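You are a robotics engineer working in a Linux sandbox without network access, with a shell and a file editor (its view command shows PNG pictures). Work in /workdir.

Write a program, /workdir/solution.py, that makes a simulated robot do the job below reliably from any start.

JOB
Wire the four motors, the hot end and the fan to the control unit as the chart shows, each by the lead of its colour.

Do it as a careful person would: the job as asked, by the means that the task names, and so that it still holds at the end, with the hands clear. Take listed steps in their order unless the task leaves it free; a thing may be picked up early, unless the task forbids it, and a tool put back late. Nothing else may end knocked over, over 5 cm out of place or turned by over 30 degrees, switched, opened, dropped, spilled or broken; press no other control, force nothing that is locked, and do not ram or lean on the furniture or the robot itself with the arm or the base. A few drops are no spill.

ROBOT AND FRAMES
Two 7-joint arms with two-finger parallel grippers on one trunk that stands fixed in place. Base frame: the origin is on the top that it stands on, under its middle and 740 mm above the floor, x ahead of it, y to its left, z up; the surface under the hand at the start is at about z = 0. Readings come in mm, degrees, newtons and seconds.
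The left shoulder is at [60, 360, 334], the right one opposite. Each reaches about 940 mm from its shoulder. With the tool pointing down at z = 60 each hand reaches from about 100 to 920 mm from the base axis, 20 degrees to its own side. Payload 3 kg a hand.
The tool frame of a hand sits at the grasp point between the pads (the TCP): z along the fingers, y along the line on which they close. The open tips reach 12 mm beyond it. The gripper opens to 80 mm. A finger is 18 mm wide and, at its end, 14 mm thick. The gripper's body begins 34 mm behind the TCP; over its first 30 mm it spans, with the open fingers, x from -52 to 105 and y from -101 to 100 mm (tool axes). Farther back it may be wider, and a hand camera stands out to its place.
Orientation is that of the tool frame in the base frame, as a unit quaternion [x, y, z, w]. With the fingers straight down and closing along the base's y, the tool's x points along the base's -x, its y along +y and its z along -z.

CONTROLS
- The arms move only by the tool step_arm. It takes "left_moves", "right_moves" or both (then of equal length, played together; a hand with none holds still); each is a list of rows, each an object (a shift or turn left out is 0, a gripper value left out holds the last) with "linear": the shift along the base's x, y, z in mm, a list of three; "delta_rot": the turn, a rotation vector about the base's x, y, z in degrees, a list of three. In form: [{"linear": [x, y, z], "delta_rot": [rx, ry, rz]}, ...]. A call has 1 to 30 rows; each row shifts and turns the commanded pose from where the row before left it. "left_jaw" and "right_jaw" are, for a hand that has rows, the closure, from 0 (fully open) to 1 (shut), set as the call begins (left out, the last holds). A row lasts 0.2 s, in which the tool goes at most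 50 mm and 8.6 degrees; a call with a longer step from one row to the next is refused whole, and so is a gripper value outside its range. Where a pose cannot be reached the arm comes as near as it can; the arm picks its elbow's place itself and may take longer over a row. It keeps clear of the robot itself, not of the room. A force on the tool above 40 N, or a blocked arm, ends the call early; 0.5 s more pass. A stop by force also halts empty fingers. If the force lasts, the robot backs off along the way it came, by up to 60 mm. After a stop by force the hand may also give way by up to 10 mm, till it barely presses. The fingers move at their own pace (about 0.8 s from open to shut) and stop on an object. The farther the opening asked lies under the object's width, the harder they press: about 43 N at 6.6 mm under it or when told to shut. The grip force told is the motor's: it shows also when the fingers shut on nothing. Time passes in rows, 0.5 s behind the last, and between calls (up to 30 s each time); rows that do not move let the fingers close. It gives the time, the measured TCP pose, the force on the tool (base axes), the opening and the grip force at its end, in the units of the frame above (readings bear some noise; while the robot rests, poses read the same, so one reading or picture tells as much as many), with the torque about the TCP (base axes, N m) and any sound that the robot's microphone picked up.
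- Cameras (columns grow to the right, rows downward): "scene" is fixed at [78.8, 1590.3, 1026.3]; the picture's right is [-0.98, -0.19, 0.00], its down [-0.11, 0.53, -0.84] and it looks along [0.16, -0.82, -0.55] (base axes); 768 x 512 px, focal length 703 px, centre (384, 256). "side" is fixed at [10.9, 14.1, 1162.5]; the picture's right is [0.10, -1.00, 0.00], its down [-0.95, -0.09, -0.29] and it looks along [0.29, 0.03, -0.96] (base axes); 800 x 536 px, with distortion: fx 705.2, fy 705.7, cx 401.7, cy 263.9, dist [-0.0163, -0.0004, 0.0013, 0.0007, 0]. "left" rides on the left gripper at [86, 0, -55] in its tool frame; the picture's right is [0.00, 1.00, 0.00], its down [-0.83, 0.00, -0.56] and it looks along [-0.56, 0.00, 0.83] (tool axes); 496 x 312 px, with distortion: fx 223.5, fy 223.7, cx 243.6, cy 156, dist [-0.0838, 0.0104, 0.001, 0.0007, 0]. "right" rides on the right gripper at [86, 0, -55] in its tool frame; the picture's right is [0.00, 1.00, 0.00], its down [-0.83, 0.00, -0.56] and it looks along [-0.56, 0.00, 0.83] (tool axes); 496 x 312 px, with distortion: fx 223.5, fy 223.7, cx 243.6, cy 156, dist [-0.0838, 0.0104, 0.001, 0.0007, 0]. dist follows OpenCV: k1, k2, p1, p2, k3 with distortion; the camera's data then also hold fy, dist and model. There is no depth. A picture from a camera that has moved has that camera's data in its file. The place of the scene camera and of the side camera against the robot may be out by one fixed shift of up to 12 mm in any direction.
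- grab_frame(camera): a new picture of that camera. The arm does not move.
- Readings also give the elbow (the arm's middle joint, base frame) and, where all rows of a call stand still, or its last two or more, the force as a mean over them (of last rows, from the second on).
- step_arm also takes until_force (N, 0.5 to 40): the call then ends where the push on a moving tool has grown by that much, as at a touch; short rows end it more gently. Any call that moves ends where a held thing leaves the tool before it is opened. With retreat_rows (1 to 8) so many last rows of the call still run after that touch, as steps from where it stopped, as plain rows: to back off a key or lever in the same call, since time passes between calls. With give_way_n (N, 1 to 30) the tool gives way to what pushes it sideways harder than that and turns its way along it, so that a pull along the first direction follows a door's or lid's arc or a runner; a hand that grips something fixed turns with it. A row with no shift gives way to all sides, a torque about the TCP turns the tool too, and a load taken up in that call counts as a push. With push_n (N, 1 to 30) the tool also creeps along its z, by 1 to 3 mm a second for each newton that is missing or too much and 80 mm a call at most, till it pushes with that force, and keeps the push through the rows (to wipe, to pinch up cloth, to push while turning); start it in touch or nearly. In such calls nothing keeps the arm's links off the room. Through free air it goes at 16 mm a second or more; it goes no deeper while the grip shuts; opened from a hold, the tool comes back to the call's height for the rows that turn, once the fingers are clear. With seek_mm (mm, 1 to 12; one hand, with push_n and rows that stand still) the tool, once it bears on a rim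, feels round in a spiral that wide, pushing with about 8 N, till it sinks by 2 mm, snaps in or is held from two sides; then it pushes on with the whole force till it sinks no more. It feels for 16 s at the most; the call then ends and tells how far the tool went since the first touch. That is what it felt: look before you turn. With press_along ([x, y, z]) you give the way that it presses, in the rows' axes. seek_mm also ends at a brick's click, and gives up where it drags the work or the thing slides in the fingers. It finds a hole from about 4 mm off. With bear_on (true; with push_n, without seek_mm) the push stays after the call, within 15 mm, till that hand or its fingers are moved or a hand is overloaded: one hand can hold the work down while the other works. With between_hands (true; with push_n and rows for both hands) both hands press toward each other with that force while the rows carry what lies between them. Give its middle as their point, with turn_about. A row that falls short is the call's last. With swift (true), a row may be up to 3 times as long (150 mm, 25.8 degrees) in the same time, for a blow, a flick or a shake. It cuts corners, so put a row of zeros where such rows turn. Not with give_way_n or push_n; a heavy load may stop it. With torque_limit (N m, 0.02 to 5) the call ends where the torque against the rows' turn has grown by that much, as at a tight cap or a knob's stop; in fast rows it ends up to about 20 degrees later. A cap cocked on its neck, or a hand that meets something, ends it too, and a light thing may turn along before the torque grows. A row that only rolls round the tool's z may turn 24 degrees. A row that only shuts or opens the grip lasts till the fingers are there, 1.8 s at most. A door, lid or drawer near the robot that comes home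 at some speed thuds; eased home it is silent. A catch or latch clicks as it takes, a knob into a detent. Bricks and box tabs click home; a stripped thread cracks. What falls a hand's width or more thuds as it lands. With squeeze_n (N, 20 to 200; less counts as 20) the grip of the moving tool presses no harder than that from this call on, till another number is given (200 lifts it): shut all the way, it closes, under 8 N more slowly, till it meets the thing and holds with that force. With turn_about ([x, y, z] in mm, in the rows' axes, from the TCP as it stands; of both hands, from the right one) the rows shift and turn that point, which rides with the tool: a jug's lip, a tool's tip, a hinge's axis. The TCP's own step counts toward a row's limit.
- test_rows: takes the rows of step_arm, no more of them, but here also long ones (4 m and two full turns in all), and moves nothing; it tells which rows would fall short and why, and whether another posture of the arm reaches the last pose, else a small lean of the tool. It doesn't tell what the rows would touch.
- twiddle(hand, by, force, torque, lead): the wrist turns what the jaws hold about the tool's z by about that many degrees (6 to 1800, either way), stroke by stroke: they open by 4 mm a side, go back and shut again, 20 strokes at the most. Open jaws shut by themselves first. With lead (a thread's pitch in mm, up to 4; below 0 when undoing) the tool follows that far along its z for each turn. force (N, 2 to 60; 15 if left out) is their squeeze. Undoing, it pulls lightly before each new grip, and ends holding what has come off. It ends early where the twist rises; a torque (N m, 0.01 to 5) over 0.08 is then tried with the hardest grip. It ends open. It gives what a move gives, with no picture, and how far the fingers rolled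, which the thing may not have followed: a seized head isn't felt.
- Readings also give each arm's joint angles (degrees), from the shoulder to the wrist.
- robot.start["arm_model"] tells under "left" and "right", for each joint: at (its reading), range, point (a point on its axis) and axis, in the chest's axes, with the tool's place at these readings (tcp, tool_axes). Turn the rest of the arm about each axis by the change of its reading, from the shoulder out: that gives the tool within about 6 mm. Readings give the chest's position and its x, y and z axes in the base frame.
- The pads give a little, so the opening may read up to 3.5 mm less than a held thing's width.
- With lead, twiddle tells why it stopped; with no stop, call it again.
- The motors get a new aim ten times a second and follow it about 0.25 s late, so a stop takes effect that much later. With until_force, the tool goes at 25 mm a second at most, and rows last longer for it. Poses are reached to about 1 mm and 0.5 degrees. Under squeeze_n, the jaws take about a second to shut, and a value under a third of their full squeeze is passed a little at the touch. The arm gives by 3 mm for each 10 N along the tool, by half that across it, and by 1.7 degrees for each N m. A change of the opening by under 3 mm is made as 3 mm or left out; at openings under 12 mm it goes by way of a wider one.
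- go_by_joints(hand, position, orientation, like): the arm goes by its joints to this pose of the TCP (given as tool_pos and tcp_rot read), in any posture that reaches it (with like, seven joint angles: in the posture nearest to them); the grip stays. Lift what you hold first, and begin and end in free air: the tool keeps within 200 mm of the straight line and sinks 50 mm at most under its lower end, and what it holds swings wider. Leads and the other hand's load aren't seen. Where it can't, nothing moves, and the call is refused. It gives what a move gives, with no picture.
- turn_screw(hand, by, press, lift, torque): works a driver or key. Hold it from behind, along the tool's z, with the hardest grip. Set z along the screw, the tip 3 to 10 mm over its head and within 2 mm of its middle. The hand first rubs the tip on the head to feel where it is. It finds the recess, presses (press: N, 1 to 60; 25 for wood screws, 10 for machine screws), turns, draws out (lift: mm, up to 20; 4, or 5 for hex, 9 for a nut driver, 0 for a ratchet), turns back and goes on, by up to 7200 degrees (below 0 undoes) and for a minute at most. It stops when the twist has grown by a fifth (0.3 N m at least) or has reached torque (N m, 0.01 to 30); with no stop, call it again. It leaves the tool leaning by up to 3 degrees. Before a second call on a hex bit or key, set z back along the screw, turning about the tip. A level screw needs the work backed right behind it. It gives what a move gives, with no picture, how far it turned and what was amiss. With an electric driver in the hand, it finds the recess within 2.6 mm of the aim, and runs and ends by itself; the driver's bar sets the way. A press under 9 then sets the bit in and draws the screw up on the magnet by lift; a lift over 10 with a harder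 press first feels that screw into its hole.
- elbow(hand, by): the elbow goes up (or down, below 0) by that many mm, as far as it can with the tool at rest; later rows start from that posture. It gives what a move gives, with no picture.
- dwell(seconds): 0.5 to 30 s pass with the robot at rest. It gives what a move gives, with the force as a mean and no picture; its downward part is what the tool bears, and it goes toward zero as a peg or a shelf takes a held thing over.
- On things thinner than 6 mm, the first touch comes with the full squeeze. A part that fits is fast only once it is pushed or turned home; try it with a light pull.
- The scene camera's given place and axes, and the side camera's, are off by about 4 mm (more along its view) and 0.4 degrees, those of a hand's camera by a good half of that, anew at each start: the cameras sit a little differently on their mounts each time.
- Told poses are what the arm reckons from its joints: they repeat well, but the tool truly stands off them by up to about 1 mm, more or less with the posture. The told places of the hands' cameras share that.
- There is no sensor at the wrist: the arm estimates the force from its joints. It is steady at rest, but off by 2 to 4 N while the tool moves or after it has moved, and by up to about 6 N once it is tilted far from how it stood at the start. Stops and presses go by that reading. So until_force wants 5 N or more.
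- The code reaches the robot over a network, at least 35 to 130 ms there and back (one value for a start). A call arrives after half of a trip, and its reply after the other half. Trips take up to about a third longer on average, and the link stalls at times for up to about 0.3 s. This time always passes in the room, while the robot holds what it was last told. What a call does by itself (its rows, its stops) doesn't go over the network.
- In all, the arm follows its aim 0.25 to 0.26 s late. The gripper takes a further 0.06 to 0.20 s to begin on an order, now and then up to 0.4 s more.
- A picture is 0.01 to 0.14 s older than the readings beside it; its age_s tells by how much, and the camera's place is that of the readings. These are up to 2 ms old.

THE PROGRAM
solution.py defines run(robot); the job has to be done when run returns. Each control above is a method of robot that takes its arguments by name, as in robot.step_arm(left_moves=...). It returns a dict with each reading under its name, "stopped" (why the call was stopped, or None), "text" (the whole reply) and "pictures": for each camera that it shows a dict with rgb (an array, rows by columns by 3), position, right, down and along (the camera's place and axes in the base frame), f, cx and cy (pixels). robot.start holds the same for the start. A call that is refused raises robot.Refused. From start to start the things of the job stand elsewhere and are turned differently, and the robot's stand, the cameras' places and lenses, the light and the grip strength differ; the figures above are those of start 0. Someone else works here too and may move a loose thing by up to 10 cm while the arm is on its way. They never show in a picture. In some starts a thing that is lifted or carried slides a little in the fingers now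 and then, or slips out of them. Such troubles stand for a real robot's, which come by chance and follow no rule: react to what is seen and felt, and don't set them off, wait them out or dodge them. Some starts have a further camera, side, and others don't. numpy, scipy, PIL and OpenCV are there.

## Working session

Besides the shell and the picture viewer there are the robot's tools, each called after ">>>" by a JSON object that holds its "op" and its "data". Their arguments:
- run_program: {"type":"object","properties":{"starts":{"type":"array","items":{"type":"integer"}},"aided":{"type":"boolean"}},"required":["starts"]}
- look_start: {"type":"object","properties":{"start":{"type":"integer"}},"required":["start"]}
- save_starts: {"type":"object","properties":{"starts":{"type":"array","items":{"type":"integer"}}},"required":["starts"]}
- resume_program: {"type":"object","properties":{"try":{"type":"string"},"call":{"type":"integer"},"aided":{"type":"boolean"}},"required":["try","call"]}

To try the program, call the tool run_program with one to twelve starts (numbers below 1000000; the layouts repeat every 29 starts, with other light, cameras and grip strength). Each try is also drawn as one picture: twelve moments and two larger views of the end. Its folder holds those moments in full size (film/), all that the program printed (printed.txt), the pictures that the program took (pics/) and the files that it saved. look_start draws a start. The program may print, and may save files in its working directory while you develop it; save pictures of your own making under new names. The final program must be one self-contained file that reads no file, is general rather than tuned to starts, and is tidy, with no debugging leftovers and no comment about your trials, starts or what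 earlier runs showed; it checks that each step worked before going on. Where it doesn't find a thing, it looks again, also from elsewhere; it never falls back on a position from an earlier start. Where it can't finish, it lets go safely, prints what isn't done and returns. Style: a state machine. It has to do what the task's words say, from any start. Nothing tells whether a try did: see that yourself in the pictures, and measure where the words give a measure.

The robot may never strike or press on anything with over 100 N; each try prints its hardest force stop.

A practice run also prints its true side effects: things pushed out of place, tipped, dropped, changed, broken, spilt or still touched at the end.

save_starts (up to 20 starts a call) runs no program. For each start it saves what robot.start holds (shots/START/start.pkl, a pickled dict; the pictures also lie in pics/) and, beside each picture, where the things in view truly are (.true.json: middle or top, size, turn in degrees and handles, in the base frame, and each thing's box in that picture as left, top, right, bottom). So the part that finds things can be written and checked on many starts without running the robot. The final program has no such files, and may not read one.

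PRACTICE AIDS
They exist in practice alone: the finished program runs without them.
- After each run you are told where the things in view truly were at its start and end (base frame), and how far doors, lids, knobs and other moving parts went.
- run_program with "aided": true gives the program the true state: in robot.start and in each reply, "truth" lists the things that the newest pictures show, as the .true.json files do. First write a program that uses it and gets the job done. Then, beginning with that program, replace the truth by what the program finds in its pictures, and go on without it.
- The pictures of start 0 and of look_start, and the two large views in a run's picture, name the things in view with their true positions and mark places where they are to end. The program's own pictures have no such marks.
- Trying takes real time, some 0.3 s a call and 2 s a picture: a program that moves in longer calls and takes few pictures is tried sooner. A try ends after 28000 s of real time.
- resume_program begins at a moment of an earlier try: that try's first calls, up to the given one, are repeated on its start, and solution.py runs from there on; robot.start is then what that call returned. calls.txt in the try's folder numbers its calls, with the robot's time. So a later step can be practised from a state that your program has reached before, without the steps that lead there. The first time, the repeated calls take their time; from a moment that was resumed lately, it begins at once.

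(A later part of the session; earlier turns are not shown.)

View /workdir/view/a.png

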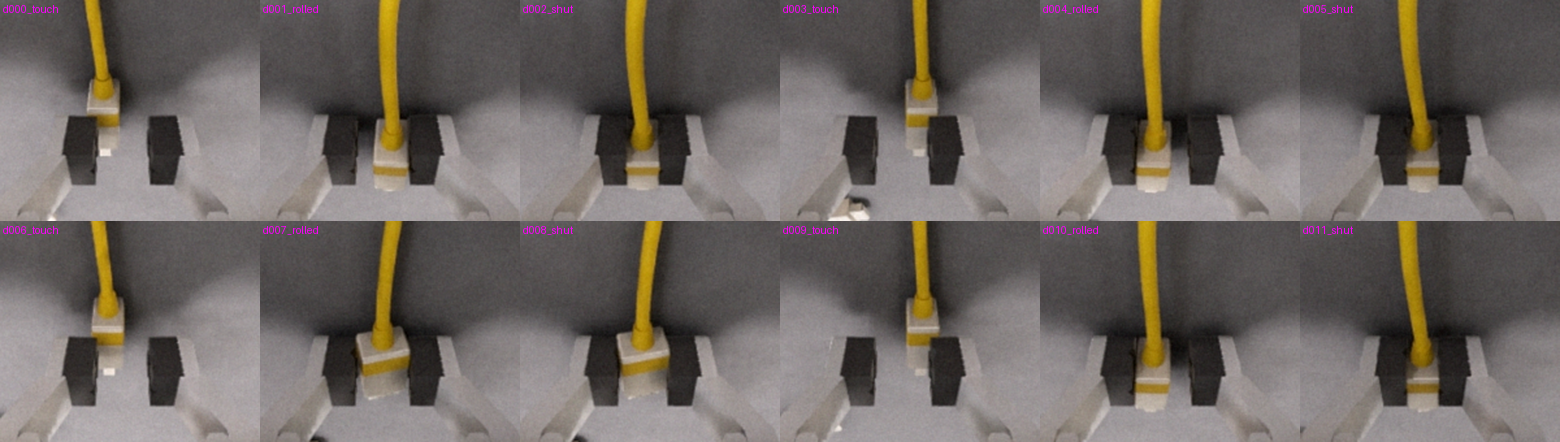

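```bash
cd /workdir && wc -l dev/parts/* && cat dev/build.sh && cat dev/parts/10_geometry.py dev/parts/20_arm.py
```

```text
  126 dev/parts/10_geometry.py
  227 dev/parts/20_arm.py
   68 dev/parts/30_view.py
   84 dev/parts/32_fit.py
  129 dev/parts/34_plugs.py
   70 dev/parts/36_survey.py
  286 dev/parts/40_plan.py
  387 dev/parts/50_job.py
   29 dev/parts/debug.py
   15 dev/parts/exp_common.py
 1421 total
#!/bin/bash
cd /workdir
if [ "$1" = final ]; then cat dev/parts/[0-9]*.py | grep -v '#DBG$' | sed -E "s/\.look\('[a-z]+'\)/.look()/; s/def look\(self, tag=''\)/def look(self)/" > solution.py
else cat dev/parts/[0-9]*.py dev/parts/debug.py $1 > solution.py; fi
python -m py_compile solution.py && wc -l solution.py
"""Wire the four motors, the hot end and the fan of the test rig to its control unit.

Lengths are in mm and angles in degrees. A yaw is the direction in which a plug's tongue
points, or in which the hand would push a plug that it holds; 0 is the base's x.
"""
from collections import namedtuple

import cv2
import numpy as np
from scipy import ndimage
from scipy.sparse.csgraph import dijkstra
from scipy.spatial import cKDTree
from scipy.spatial.transform import Rotation

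# --------------------------------------------------------------------------- the job

# The wiring chart: a lead's hue, the places of its two sockets along the rig (measured from
# the control unit's middle), the width of its tongues and the hand on its device's side.
Wire = namedtuple('Wire', 'name hue device unit tongue hand')
CHART = {
    'red': Wire('motor X', 2, 150, 80, 12, 'left'),
    'green': Wire('motor Y', 133, 310, 48, 12, 'left'),
    'blue': Wire('motor Z', 220, 230, 16, 12, 'left'),
    'yellow': Wire('motor E', 50, -230, -16, 12, 'right'),
    'orange': Wire('hot end', 24, -310, -48, 8, 'right'),
    'purple': Wire('fan', 272, -150, -80, 8, 'right'),
}
COLOURS = tuple(CHART)
ENDS = ('device', 'unit')
SIDES = {'left': 1, 'right': -1}

SOCKET_Z = 37.0                 # height of the sockets' middles
PLUG_Z = 5.5                    # height of the middle of a plug that lies flat
TONGUE = 18.0                   # from a plug's middle to the end of its tongue
UP = np.array([0.0, 0.0, 1.0])


class Setback(Exception):
    """A step did not work out."""


# --------------------------------------------------------------------------- geometry

def turn(yaw=0.0, pitch=0.0, roll=0.0):
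    """The axes of a thing that points along yaw, with its nose raised by pitch."""
    (cy, cp, cr), (sy, sp, sr) = (f(np.radians([yaw, pitch, roll])) for f in (np.cos, np.sin))
    return (np.array([[cy, -sy, 0], [sy, cy, 0], [0, 0, 1]])
            @ np.array([[cp, 0, -sp], [0, 1, 0], [sp, 0, cp]])
            @ np.array([[1, 0, 0], [0, cr, -sr], [0, sr, cr]]))


def ahead(yaw):
    return np.array([np.cos(np.radians(yaw)), np.sin(np.radians(yaw)), 0.0])


def bearing(vector):
    return np.degrees(np.arctan2(vector[1], vector[0]))


def unwrap(angle, near=0.0):
    return (angle - near + 180) % 360 - 180 + near


def at_height(point, z):
    return np.array([point[0], point[1], z], float)


def span(a, b):
    """Distance over the table."""
    return float(np.hypot(a[0] - b[0], a[1] - b[1]))


def lattice(*ranges):
    """All combinations of the given coordinates, as rows."""
    return np.stack(np.meshgrid(*ranges, indexing='ij'), -1).reshape(-1, len(ranges)).astype(float)


class Pose(namedtuple('Pose', 'p yaw tilt', defaults=(0.0, 0.0))):
    """A pose of the tool: fingers down, camera behind, finger tips swung forward by tilt."""

    @property
    def axes(self):
        return turn(self.yaw, self.tilt) * [-1, 1, -1]

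    def shifted(self, shift):
        return self._replace(p=self.p + shift)

    def toward(self, other, share):
        return Pose(*(a + share * (b - a) for a, b in zip(self, other)))


class Rig:
    """The rig and what stands round it. Its origin is on the table under the middle of the
    control unit's sockets; x leads into the sockets."""

    HALF_LENGTH = 368
    WALL = -620
    # Boxes as x from, x to, y from, y to, top: plate, unit, devices, pulleys, fan, hot end.
    BOXES = np.array(
        [(4, 90, -HALF_LENGTH, HALF_LENGTH, 20), (2, 90, -104, 104, 61)]
        + [(2, 60, w.device - 22, w.device + 22, 61) for w in CHART.values()]
        + [(20, 38, w.device - 12, w.device + 12, 81) for w in CHART.values() if w.tongue == 12]
        + [(39, 56, -172, -128, 101), (29, 56, -324, -296, 103)], float)

    def __init__(self, x, y, yaw):
        self.origin, self.yaw, self.axes = np.array([x, y, 0.0]), yaw, turn(yaw)

    def world(self, local):
        return np.asarray(local, float) @ self.axes.T + self.origin

    def local(self, points):
        return (np.asarray(points, float) - self.origin) @ self.axes

    def seat(self, colour, end):
        """Where the middle of a plug is when it is home in this socket."""
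        return self.world([-10, getattr(CHART[colour], end), SOCKET_Z])

    def touches(self, points, margin):
        """Does a point come within margin of the rig, the chart behind it or the wall?"""
        x, y, z = self.local(points).T[:, :, None]
        x0, x1, y0, y1, top = self.BOXES.T
        rig = (x > x0 - margin) & (x < x1 + margin) & (y > y0 - margin) & (y < y1 + margin) \
            & (z < top + margin)
        chart = (x > 80 + 0.35 * z - margin) & (abs(y) < 340) & (z < 320)
        return bool(rig.any() or chart.any() or (y < self.WALL + 15 + margin).any())


# --------------------------------------------------------------------------- the arms

class Arm:
    """An arm with its hand: a model to try moves on, and the moves themselves."""

    # Points on the hand's outside, in the tool frame: fingers, body, motor block, camera, wrist.
    HULL = np.vstack([
        lattice([-9, 9], [-27, -9, 9, 27], [12, -12]),
        lattice([-22, 0, 22], np.linspace(-101, 101, 15), [-34]),
        lattice([-30, 30], [-101, 101], [-90]),
        lattice([-52, -37], [-16, 0, 16], [-44]),
        lattice([60, 85, 105], [-24, 0, 24], [-38]),
        lattice([-60, 60], [-60, 60], [-150, -300])])
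    STILL = [{'linear': [0, 0, 0]}]

    def __init__(self, robot, name):
        self.robot, self.name, self.side = robot, name, SIDES[name]
        self.reading = robot.start
        self.rig = None
        self.neighbour = np.zeros((0, 4))
        self.mount = np.zeros(3)
        model, chest = robot.start['arm_model'][name], np.array(robot.start['chest position'])
        self.rest = np.array(model['at'])
        self.limits = np.array(model['range']).T
        self.pivots = np.array(model['point']) + chest
        self.hinges = np.array(model['axis']) / np.linalg.norm(model['axis'], axis=1)[:, None]
        self.rest_tcp = np.array(model['tcp']) + chest
        self.rest_axes = np.array(model['tool_axes']).T
        self.shoulder = self.pivots[0]

    # ---- readings

    def read(self, what):
        return self.reading[f'{self.name}_{what}']

    @property
    def joints(self):
        return np.array(self.read('joint angles'))

    @property
    def axes(self):
        return Rotation.from_quat(self.read('tcp_rot')).as_matrix()

    @property
    def pose(self):
        p, axes = np.array(self.read('tool_pos')), self.axes
        yaw = unwrap(bearing(axes[:, 1]) - 90, self.easy_yaw(p))
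        return Pose(p, yaw, np.degrees(np.arctan2(axes[:, 2] @ ahead(yaw), -axes[2, 2])))

    def heard(self, sound):
        return sound in str(self.reading.get('heard'))

    # ---- the model

    def easy_yaw(self, p):
        """The yaw at p with the wrist in the middle of its range."""
        return bearing(p - self.shoulder) + self.side * self.limits[:, 6].mean()

    def chain(self, joints):
        """The tool's place and axes and the joints' places and axes in this posture."""
        turns = Rotation.from_rotvec(self.hinges * np.radians(joints - self.rest)[:, None])
        axes, shift, pivots, hinges = np.eye(3), np.zeros(3), [], []
        for pivot, hinge, rotation in zip(self.pivots, self.hinges, turns.as_matrix()):
            pivots.append(axes @ pivot + shift)
            hinges.append(axes @ hinge)
            shift = shift + axes @ (pivot - rotation @ pivot)
            axes = axes @ rotation
        return axes @ self.rest_tcp + shift, axes @ self.rest_axes, np.array(pivots), np.array(hinges)

    def follow(self, joints, pose, rounds=5, ease=1.0):
        """The nearest posture with the tool at pose, or None if that is out of range.
        ease tells how readily each joint moves."""
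        goal = pose.axes
        for _ in range(rounds):
            tcp, axes, pivots, hinges = self.chain(joints)
            error = np.r_[(pose.p - tcp) / 500, Rotation.from_matrix(goal @ axes.T).as_rotvec()]
            if abs(error).max() < 0.002:
                break
            jacobian = ease * np.vstack([np.cross(hinges, tcp - pivots).T / 500, hinges.T])
            step = ease * np.degrees(jacobian.T @ np.linalg.solve(jacobian @ jacobian.T + 5e-4 * np.eye(6), error))
            joints = joints + step * min(1.0, 25 / abs(step).max())
        inside = (joints > self.limits[0] + 3).all() and (joints < self.limits[1] - 3).all()
        return joints if inside and abs(error).max() < 0.02 and joints[3] > 45 else None

    def posture(self, pose):
        """A posture for pose with the elbow up and the forearm hardly rolled, or None."""
        azimuth = bearing(pose.p - self.shoulder)
        seed = np.array([-self.side * azimuth, 0, 0, 140, 0, 40, self.side * (pose.yaw - azimuth)])
        return self.follow(seed, pose, rounds=20, ease=np.array([1, 1, 1, 1, 0.15, 1, 1]))

    def entry(self, poses):
        """The posture at the first pose from which the arm ends up best placed at the last."""
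        joints = self.posture(poses[-1])
        for pose in self.steps(poses[-1], poses[-2::-1], 45):
            if joints is not None:
                joints = self.follow(joints, pose)
        return joints

    def outward(self, pose, most=np.inf, radius=345):
        """The pose, moved away from the shoulder to where the arm is not folded up tight."""
        lack = np.clip(radius + 3 * max(pose.tilt, 0) - span(pose.p, self.shoulder), 0, most)
        return pose.shifted(lack * ahead(bearing(pose.p - self.shoulder)))

    def eased(self, pose):
        """The pose, turned as far as it takes to leave the wrist some play."""
        middle = self.easy_yaw(pose.p)
        return pose._replace(yaw=np.clip(pose.yaw, middle - 140, middle + 140))

    def balls(self, joints):
        """The whole arm as balls (x, y, z, radius), for the other arm to keep off."""
        tcp, axes, pivots, _ = self.chain(joints)
        spine = [at_height(self.shoulder, 0), self.shoulder, pivots[3], pivots[5], tcp - 60 * axes[:, 2]]
        centres = np.vstack([np.linspace(a, b, 8) for a, b in zip(spine, spine[1:])])
        return np.column_stack([centres, np.repeat([112, 112, 85, 120], 8)])

    def fits(self, pose, margin):
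        """Does the hand keep off the rig, the chart, the wall, the post and both arms?"""
        return self.is_clear(pose.p + self.HULL @ pose.axes.T, margin)

    def is_clear(self, hull, margin):
        post = np.hypot(np.maximum(hull[:, 0], 0), 1.45 * hull[:, 1]) < 86 + margin
        base = (np.hypot(*(hull - self.shoulder)[:, :2].T) < 112 + margin) & (hull[:, 2] < 450)
        neighbour = np.linalg.norm(hull[:, None] - self.neighbour[:, :3], axis=2) < self.neighbour[:, 3] + margin
        return not (post.any() or base.any() or neighbour.any() or (self.rig and self.rig.touches(hull, margin)))

    def is_free(self, joints, margin):
        """Does the hand fit in this posture, with the elbow and the wrist off the wall?"""
        if joints is None:
            return False
        tcp, axes, pivots, _ = self.chain(joints)
        return (self.is_clear(tcp + self.HULL @ axes.T, margin)
                and not (self.rig and self.rig.local(pivots[3:])[:, 1].min() < Rig.WALL + 98))

    @staticmethod
    def steps(start, poses, stride):
        """Poses a row apart, in straight lines from start through poses."""
        out = []
        for pose in poses:
            count = max(np.linalg.norm(pose.p - start.p) / stride,
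                        np.hypot(pose.yaw - start.yaw, pose.tilt - start.tilt) / 7.5)
            count = int(count) + 1
            out += [start.toward(pose, (k + 1) / count) for k in range(count)]
            start = pose
        return out

    def can_glide(self, joints, poses, margin=4.0):
        """Can the tool start at the first pose and go through the others in straight lines?"""
        for pose in [poses[0]] + self.steps(poses[0], poses[1:], 45):
            if joints is not None:
                joints = self.follow(joints, pose)
            if not self.is_free(joints, margin):
                return False
        return True

    def route(self, start, goal, depth=2):
        """The stations by which the arm can go by its joints from start to goal, or None.
        Each of these is a pose with its posture."""
        if not self.is_free(goal[1], 2):
            return None
        if all(self.is_free(joints, 8) for joints in np.linspace(start[1], goal[1], 11)[1:-1]):
            return [goal]
        if depth:
            pose = self.outward(start[0].toward(goal[0], 0.5).shifted(30 * UP))
            first = self.route(start, (pose, self.posture(pose)), depth - 1)
            second = first and self.route(first[-1], goal, depth - 1)
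            if second:
                return first + second
        return None

    # ---- moves

    def call(self, control, **arguments):
        try:
            self.reading = getattr(self.robot, control)(**arguments)
        except self.robot.Refused as refusal:
            raise Setback(f'the {self.name} arm refused a move: {refusal}') from None
        return self.reading

    def play(self, rows, **options):
        return self.call('step_arm', **{f'{self.name}_moves': rows}, **options)

    def check_arrival(self, pose):
        if self.reading['stopped'] or np.linalg.norm(self.pose.p - pose.p) > 8:
            raise Setback(f'the {self.name} arm did not arrive: {self.reading["stopped"] or "out of reach"}')

    def travel(self, *poses):
        """Go to the first pose through free air: by the joints, to end in a fresh posture from
        which the other poses can be reached, or else straight."""
        pose = poses[0]
        try:
            for station, joints in self.route((self.pose, self.joints), (pose, self.entry(poses))) or []:
                self.call('go_by_joints', hand=self.name, position=station.p.tolist(), like=joints.tolist(),
                          orientation=Rotation.from_matrix(station.axes).as_quat().tolist())
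                self.check_arrival(station)
            self.check_arrival(pose)
        except Setback:
            print('  travel fallback', self.name, self.pose, pose)  #DBG
            if not self.can_glide(self.joints, [self.pose, pose], margin=0):
                raise
            self.glide(pose)

    def glide(self, *poses, stride=45.0, until_force=None):
        """Go through poses in straight lines. With until_force, tell whether a touch ended it."""
        rows, p, axes = [], self.pose.p, self.axes
        for pose in self.steps(self.pose, poses, stride):
            rows.append({'linear': (pose.p - p).tolist(),
                         'delta_rot': Rotation.from_matrix(pose.axes @ axes.T).as_rotvec(degrees=True).tolist()})
            p, axes = pose.p, pose.axes
        options = {'until_force': until_force} if until_force else {}
        for first in range(0, len(rows), 30):
            if self.play(rows[first:first + 30], **options)['stopped']:
                break
        if until_force:
            return bool(self.reading['stopped']) or np.linalg.norm(self.pose.p - poses[-1].p) > 4
        self.check_arrival(poses[-1])
        return False

    def grip(self, opening):
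        """Drive the jaws to this opening and tell where they stopped."""
        self.play(self.STILL, **{f'{self.name}_jaw': 1 - opening / 80})
        return self.read('width')

    def look(self, tag=''):
        picture = self.robot.grab_frame(camera=self.name)
        dump(self, picture, tag)  #DBG
        return View(picture['pictures'][self.name], self.axes @ self.mount)
```

```bash
cd /workdir && cat dev/parts/30_view.py dev/parts/32_fit.py dev/parts/34_plugs.py
```

```text
# --------------------------------------------------------------------------- seeing

class View:
    """A hand camera's picture, white-balanced, and the map from the room into it."""

    def __init__(self, picture, shift=0.0):
        self.origin = np.array(picture['position']) + shift
        self.axes = np.array([picture['right'], picture['down'], picture['along']])
        self.focus = np.array([picture['f'], picture.get('fy', picture['f'])])
        self.centre = np.array([picture['cx'], picture['cy']])
        self.dist = picture.get('dist', [0] * 5)
        rgb = picture['rgb'].astype(np.float32) + 1
        pixels = rgb[::4, ::4].reshape(-1, 3)
        grey = pixels[(pixels.min(1) > 0.7 * pixels.max(1)) & (pixels.max(1) < 240)]
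        cast = np.median(grey / grey.mean(1, keepdims=True), axis=0) if len(grey) else 1
        self.rgb = (rgb / cast).astype(np.float32)
        self.white = self.rgb.min(2)
        hue = cv2.cvtColor(self.rgb / 255, cv2.COLOR_RGB2HSV)[..., 0]
        off = abs(unwrap(hue - np.array([wire.hue for wire in CHART.values()])[:, None, None]))
        strength = np.clip((self.rgb.max(2) - self.white) / (self.rgb.max(2) + 20) - 0.1, 0, 1)
        self.tints = dict(zip(COLOURS, ((off == off.min(0)) * (off < 25) * strength).astype(np.float32)))
        # Glare shifts the hue of a plug's band, so bands are matched more loosely than cables.
        self.bands = dict(zip(COLOURS, ((off < 38) * strength).astype(np.float32)))
        self.size = np.array(self.white.shape[::-1])
        self.finger_row = self.centre[1] + 0.26 * self.focus[1]

    def project(self, points):
        local = (points - self.origin) @ self.axes.T
        depth = np.maximum(local[..., 2], 1e-3)
        x, y = (np.clip(local[..., k] / depth, -1.8, 1.8) for k in (0, 1))
        k1, k2, p1, p2, k3 = self.dist
        r2 = x * x + y * y
        gain = 1 + r2 * (k1 + r2 * (k2 + r2 * k3))
        bent = np.stack([x * gain + 2 * p1 * x * y + p2 * (r2 + 2 * x * x),
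                         y * gain + p1 * (r2 + 2 * y * y) + 2 * p2 * x * y], -1)
        return bent * self.focus + self.centre

    def shows(self, points):
        """Which points lie in the picture, clear of the part that the fingers may hide?"""
        pixel = self.project(points)
        return ((pixel > 2) & (pixel < [self.size[0] - 3, self.finger_row])).all(-1)

    def sample(self, image, points):
        """The image's values at a two-dimensional array of points in the room."""
        pixel = self.project(points).astype(np.float32)
        return cv2.remap(image, pixel[..., 0], pixel[..., 1], cv2.INTER_LINEAR, borderMode=cv2.BORDER_REPLICATE)


def spot_unit(view):
    """Find the control unit by its row of white labels. Gives (match from 0 to 1, Rig)."""
    cell, top = 2.0, 59.0
    x, y = np.meshgrid(np.arange(4, 70, cell), np.arange(-104, 105, cell), indexing='ij')
    labels = (abs(x - 21.5) < 11.5) & (abs(y) < 96) & (abs((y % 32) - 16) < 15)
    template = cv2.GaussianBlur(labels.astype(np.float32), (0, 0), 0.8)
    xs, ys = np.arange(-250, 250, cell), np.arange(-450, 450, cell)
    grid = lattice(xs, ys, [top]).reshape(len(xs), len(ys), 3)
    best = (0.0, None)
    for yaw in range(-12, 13, 2):
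        points = grid @ turn(yaw).T + at_height(view.origin, 0)
        flat = np.where(view.shows(points), view.sample(view.white, points), 120).astype(np.float32)
        match = cv2.matchTemplate(flat, template, cv2.TM_CCOEFF_NORMED)
        row, column = np.unravel_index(match.argmax(), match.shape)
        if match[row, column] > best[0]:
            origin = points[row, column] - turn(yaw) @ [x[0, 0], y[0, 0], 0]
            best = (float(match[row, column]), Rig(origin[0], origin[1], yaw))
    return best


def edges(*lines):
    """Points along lines, each given as (one end, other end, the way to its bright side)."""
    points, ways = [], []
    for start, end, way in lines:
        count = max(2, int(np.linalg.norm(np.subtract(end, start)) / 1.5))
        points += list(np.linspace(start, end, count))
        ways += [way] * count
    return np.array([points, ways], float)


def mirrored(model):
    """An edge model together with its mirror image in y."""
    return np.concatenate([model, model * [1, -1, 1]], axis=1)


def edge_match(view, image, model, places, axes, blur, scale=40.0):
    """How well the model's edges show in the image, for each of many poses of the model.
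    In a colour image any change counts, whichever side is the brighter."""
    points = places[:, None] + model[0] @ axes.transpose(0, 2, 1)
    ways = model[1] @ axes.transpose(0, 2, 1)
    rays = points - view.origin
    distance = np.linalg.norm(rays, axis=2, keepdims=True)
    across = np.sqrt(np.maximum(1 - ((rays * ways).sum(2, keepdims=True) / distance) ** 2, 0.1))
    step = ways * blur * distance / view.focus[0] / across
    rise = view.sample(image, points + step) - view.sample(image, points - step)
    if rise.ndim == 3:
        rise = np.linalg.norm(rise, axis=2)
    return (rise / (abs(rise) + scale)).mean(1)


def search(score, guess, spread, rounds=12, count=300):
    """Maximise score(candidates, blur) near guess, from a coarse blur to a fine one."""
    random = np.random.default_rng(0)
    mean, scatter = np.array(guess, float), np.diag(np.square(spread))
    for blur in np.geomspace(3.0, 0.9, rounds):
        candidates = random.multivariate_normal(mean, scatter, count)
        best = candidates[np.argsort(score(candidates, blur))[-count // 8:]]
        mean, scatter = best.mean(0), 0.85 * np.cov(best.T) + 0.3 * scatter
    return mean, float(score(mean[None], 1.2)[0])


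def fit_mount(shots):
    """How far a hand's camera sits off its told place, in the tool frame. It is judged by the
    pads of the wide open jaws in shots (view, the tool's place, the tool's axes)."""
    y = 40 + 9.3
    pads = mirrored(edges(([9, y, -4], [9, y, 9], [0, 1, 0]),
                          ([8, y - 1, -5], [-8, y - 1, -5], [0, 1, 0]),
                          ([9, y - 8, 10.3], [9, y - 1, 10.3], [0, 0, 1])))

    def score(shifts, blur):
        return np.mean([edge_match(view, view.white, pads, tcp - shifts @ axes.T, axes[None], blur)
                        for view, tcp, axes in shots], axis=0)

    guesses = lattice([-3, 3], [0], [-3, 3])
    return max((search(score, guess, [2.5, 2.5, 2.5]) for guess in guesses), key=lambda found: found[1])[0]


def turns(yaws, pitches=0.0, rolls=0.0):
    """As turn, for arrays of angles."""
    angles = np.stack(np.broadcast_arrays(yaws, -pitches, rolls), -1)
    return Rotation.from_euler('ZYX', angles, degrees=True).as_matrix()


def fit_rig(views, rig):
    """Refine the rig's place on the rims of the empty sockets. Gives (match, Rig)."""
    rims = []
    for wire in CHART.values():
        y, z = wire.tongue / 2 + 0.8, 3.0
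        rim = mirrored(edges(([0, y, 1 - z], [0, y, z - 1], [0, 1, 0]), ([0, 1, z], [0, y - 1, z], [0, 0, 1]),
                             ([0, 1, -z], [0, y - 1, -z], [0, 0, -1]),
                             ([0, 11, -7], [0, 11, 7], [0, -1, 0])))
        rims += [rim + [[[0, place, SOCKET_Z]], [[0, 0, 0]]] for place in (wire.device, wire.unit)]
    rims = np.concatenate(rims, axis=1)
    seen = [rims[:, view.shows(rig.world(rims[0])) & (abs(rig.local(view.origin)[1] - rims[0, :, 1]) < 130)]
            for view in views]

    def score(poses, blur):
        return np.mean([edge_match(view, view.white, model, poses * [1, 1, 0], turns(poses[:, 2]), blur)
                        for view, model in zip(views, seen)], axis=0)

    place, match = search(score, [*rig.origin[:2], rig.yaw], [3, 4, 1])
    return match, Rig(*place)


Plug = namedtuple('Plug', 'colour p yaw match pitch roll', defaults=(0.0, 0.0))
PLUG_OUTLINE = lattice(np.arange(-12, 21, 4), [-8, 0, 8], [0])


def evenly(signs):
    """A mean over the last axis that is low where any one of the signs is missing."""
    return np.exp(np.log(np.clip(signs, 0.01, 1)).mean(-1))


def distinct(plugs):
    """The best of these sightings first, without repeats of the same plug."""
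    kept = []
    for plug in sorted(plugs, key=lambda plug: -plug.match):
        if all(span(plug.p, other.p) > (28 if plug.colour == other.colour else 12) for other in kept):
            kept.append(plug)
    return kept


def spot_plugs(view, middle, reach, colours=COLOURS):
    """Plugs on the table within reach (x, y) of middle: a pale body, a band, a cable behind."""
    xs, ys = (np.arange(m - r - 30, m + r + 30) for m, r in zip(middle, reach))
    tops = lattice(xs, ys, [2 * PLUG_Z]).reshape(len(xs), len(ys), 3)
    white = view.sample(view.white, tops)
    shown = view.shows(tops)
    pale = cv2.dilate(cv2.blur(white, (7, 7)), np.ones((15, 15))) > 1.12 * cv2.blur(white, (61, 61))
    usable = np.zeros_like(pale)
    usable[30:-30:2, 30:-30:2] = (pale & ndimage.minimum_filter(shown, 21))[30:-30:2, 30:-30:2]
    yaws = np.arange(-180, 180, 10.0)
    spin = turns(yaws)[:, :2, :2]

    def probe(image, cells, points):
        """The image at points given from the band's middle, for every cell and yaw."""
        offsets = np.rint(np.einsum('aij,pj->api', spin, points)).astype(int)
        return image[cells[:, 0, None, None] + offsets[..., 0], cells[:, 1, None, None] + offsets[..., 1]]

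    plugs = []
    for colour in colours:
        stripe = view.sample(view.bands[colour], tops)
        tint = cv2.dilate(view.sample(view.tints[colour], tops), np.ones((5, 5)))
        cells = np.argwhere(usable & (stripe > 0.06))
        if not len(cells):
            continue
        table = np.median(probe(white, cells, lattice([0, 8, 16, 24], [-15, 15])), axis=2, keepdims=True)
        body = evenly(probe(white, cells, np.vstack([lattice([8, 13], [-5, 0, 5]), [[18, 0], [23, 0]]])) / table - 1)
        band = evenly(probe(stripe, cells, lattice([0], [-6, -2, 2, 6]))
                      - probe(stripe, cells, lattice([8], [-6, -2, 2, 6])).mean(2, keepdims=True))
        cable = evenly(probe(tint, cells, lattice([-12, -17, -22], [0])))
        runs_on = probe(tint, cells, np.array([22 * ahead(a)[:2] for a in range(-110, 111, 20)])).max(2)
        match = np.cbrt(body * band * cable) * (cable > 0.04) * (1 - 0.5 * np.minimum(runs_on / cable, 1))
        while match.max() > 0.1:
            cell, way = np.unravel_index(match.argmax(), match.shape)
            p = at_height(tops[tuple(cells[cell])], PLUG_Z) + 6.5 * ahead(yaws[way])
            plugs.append(Plug(colour, p, yaws[way], float(match.max())))
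            match[np.hypot(*(cells - cells[cell]).T) < 26] = 0
    return distinct(plugs)


def spot_cable(view, place):
    """A place on a lead, moved sideways to where a view from behind shows the lead; or None."""
    shifts = np.arange(-14, 15.0)
    points = place.p + lattice(np.arange(-8, 9, 2), shifts, [0]).reshape(-1, len(shifts), 3) @ turn(place.yaw).T
    profile = view.sample(view.tints[place.colour], points).mean(0)
    if profile.max() < 0.08:
        return None
    return place._replace(p=place.p + np.average(shifts, weights=profile ** 2) * ahead(place.yaw + 90))


# A plug's edges in its own frame, as seen from behind and above: the pale body's and the band's.
BODY_EDGES = mirrored(edges(
    ([-9.7, 0.8, 5.5], [-9.7, 7, 5.5], [-1, 0, 0]), ([-3.1, 0.8, 5.5], [-3.1, 7, 5.5], [1, 0, 0]),
    ([-1, 8, 5.5], [11, 8, 5.5], [0, -1, 0]), ([-12, 8, -4.5], [-12, 8, 4.5], [0, -1, 0]),
    ([-12, 4, -5.3], [-12, 7.1, -5.3], [0, 0, 1]), ([-12, 4.5, -5.3], [-12, 6.5, -5.3], [0, 0, 1]),
    ([19.1, 0.4, 1.8], [19.1, 3.5, 1.8], [-1, 0, 0]), ([19.1, 1, 1.8], [19.1, 3, 1.8], [-1, 0, 0])))
BAND_EDGES = mirrored(edges(
    ([-9.5, 0.8, 5.5], [-9.5, 7, 5.5], [1, 0, 0]), ([-3.2, 0.8, 5.5], [-3.2, 7, 5.5], [-1, 0, 0]),
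    ([-9, 8.1, 5.5], [-4, 8.1, 5.5], [0, -1, 0]), ([-19, 3.1, 0], [-13, 3.1, 0], [0, -1, 0])))


def plug_match(view, colour, places, axes, blur):
    return (0.6 * edge_match(view, view.white, BODY_EDGES, places, axes, blur)
            + 0.4 * edge_match(view, view.bands[colour], BAND_EDGES, places, axes, blur, scale=0.15))


def fit_plug(views, plug, shape=(1, 1, 1)):
    """Refine a plug's pose from views taken behind and above it. If it does not seem to lie
    flat, try the shape that it has when it stands on its edge."""
    def score(poses, blur):
        axes, rise = turns(*poses[:, 3:].T) * shape, poses[:, 2] - PLUG_Z * shape[2]
        lean = np.square(poses[:, 4:] / 75).sum(1) + np.square(rise / np.where(rise < 0, 15, 50))
        return np.mean([plug_match(view, plug.colour, poses[:, :3], axes, blur) for view in views], 0) - lean

    found, match = search(score, [*plug.p, plug.yaw, 0, 0], [2.5, 2.5, 1.5, 6, 6, 6], rounds=16)
    fits = [Plug(plug.colour, found[:3], found[3], match, *found[4:])]
    if match < 0.45 and shape[1] == 1:
        fits.append(fit_plug(views, plug, shape=(1, 11 / 16, 16 / 11)))
    return max(fits, key=lambda fit: fit.match)


def fit_seated(view, colour, seat, yaw):
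    """A plug at its socket, found by how far it stands out and how it is cocked."""
    poses = lattice(np.arange(-12, 2, 0.5), np.arange(-2, 2.1, 0.5), [-1.5, -0.5], [-4, -2, 0, 2, 4])
    places = seat + poses[:, :3] @ turn(yaw).T
    matches = plug_match(view, colour, places, turns(yaw + poses[:, 3]), 1.2)
    return Plug(colour, places[matches.argmax()], yaw, matches.max())


# What shows of a plug between the pads: the band's edges, and the two ends against the room.
HELD_BAND = mirrored(edges(([-9.6, 0.7, 5.5], [-9.6, 6.5, 5.5], [1, 0, 0]), ([-3.2, 0.7, 5.5], [-3.2, 6.5, 5.5], [-1, 0, 0]),
                           ([-17, 3.1, 0], [-13, 3.4, 0], [0, -1, 0])))
HELD_ENDS = mirrored(edges(([-12, 4, -5.3], [-12, 7, -5.3], [0, 0, 1]), ([-12, 4.7, -5.3], [-12, 6.3, -5.3], [0, 0, 1]),
                           ([11.8, 4.6, 5.5], [11.8, 6.8, 5.5], [1, 0, 0]), ([19.1, 0.5, 1.8], [19.1, 3, 1.8], [1, 0, 0])))


def fit_held(view, held, tcp, frame):
    """A held plug's pose in the hand's upright frame (x ahead, z up), from the last one known.
    One picture tells little about the depth, so the plug is taken to have kept that."""
    ray = (tcp + frame @ held.p - view.origin) @ frame
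    ray /= np.linalg.norm(ray)

    def score(poses, blur):
        places, axes = tcp + poses[:, :3] @ frame.T, frame @ turns(poses[:, 3], poses[:, 4])
        doubt = (np.square([(poses[:, :3] - held.p) @ ray / 8, poses[:, 1] / 12, poses[:, 3] / 40]).sum(0)
                 + 0.06 * np.tanh(abs(poses[:, 4] - held.pitch) / 8))
        return (0.6 * edge_match(view, view.bands[held.colour], HELD_BAND, places, axes, blur, scale=0.15)
                + 0.4 * edge_match(view, view.rgb, HELD_ENDS, places, axes, blur) - doubt)

    found, match = search(score, [*held.p, 0, held.pitch], [2.5, 0.7, 2.5, 1.5, 7], rounds=18, count=400)
    return Plug(held.colour, found[:3], found[3], match, found[4])
```

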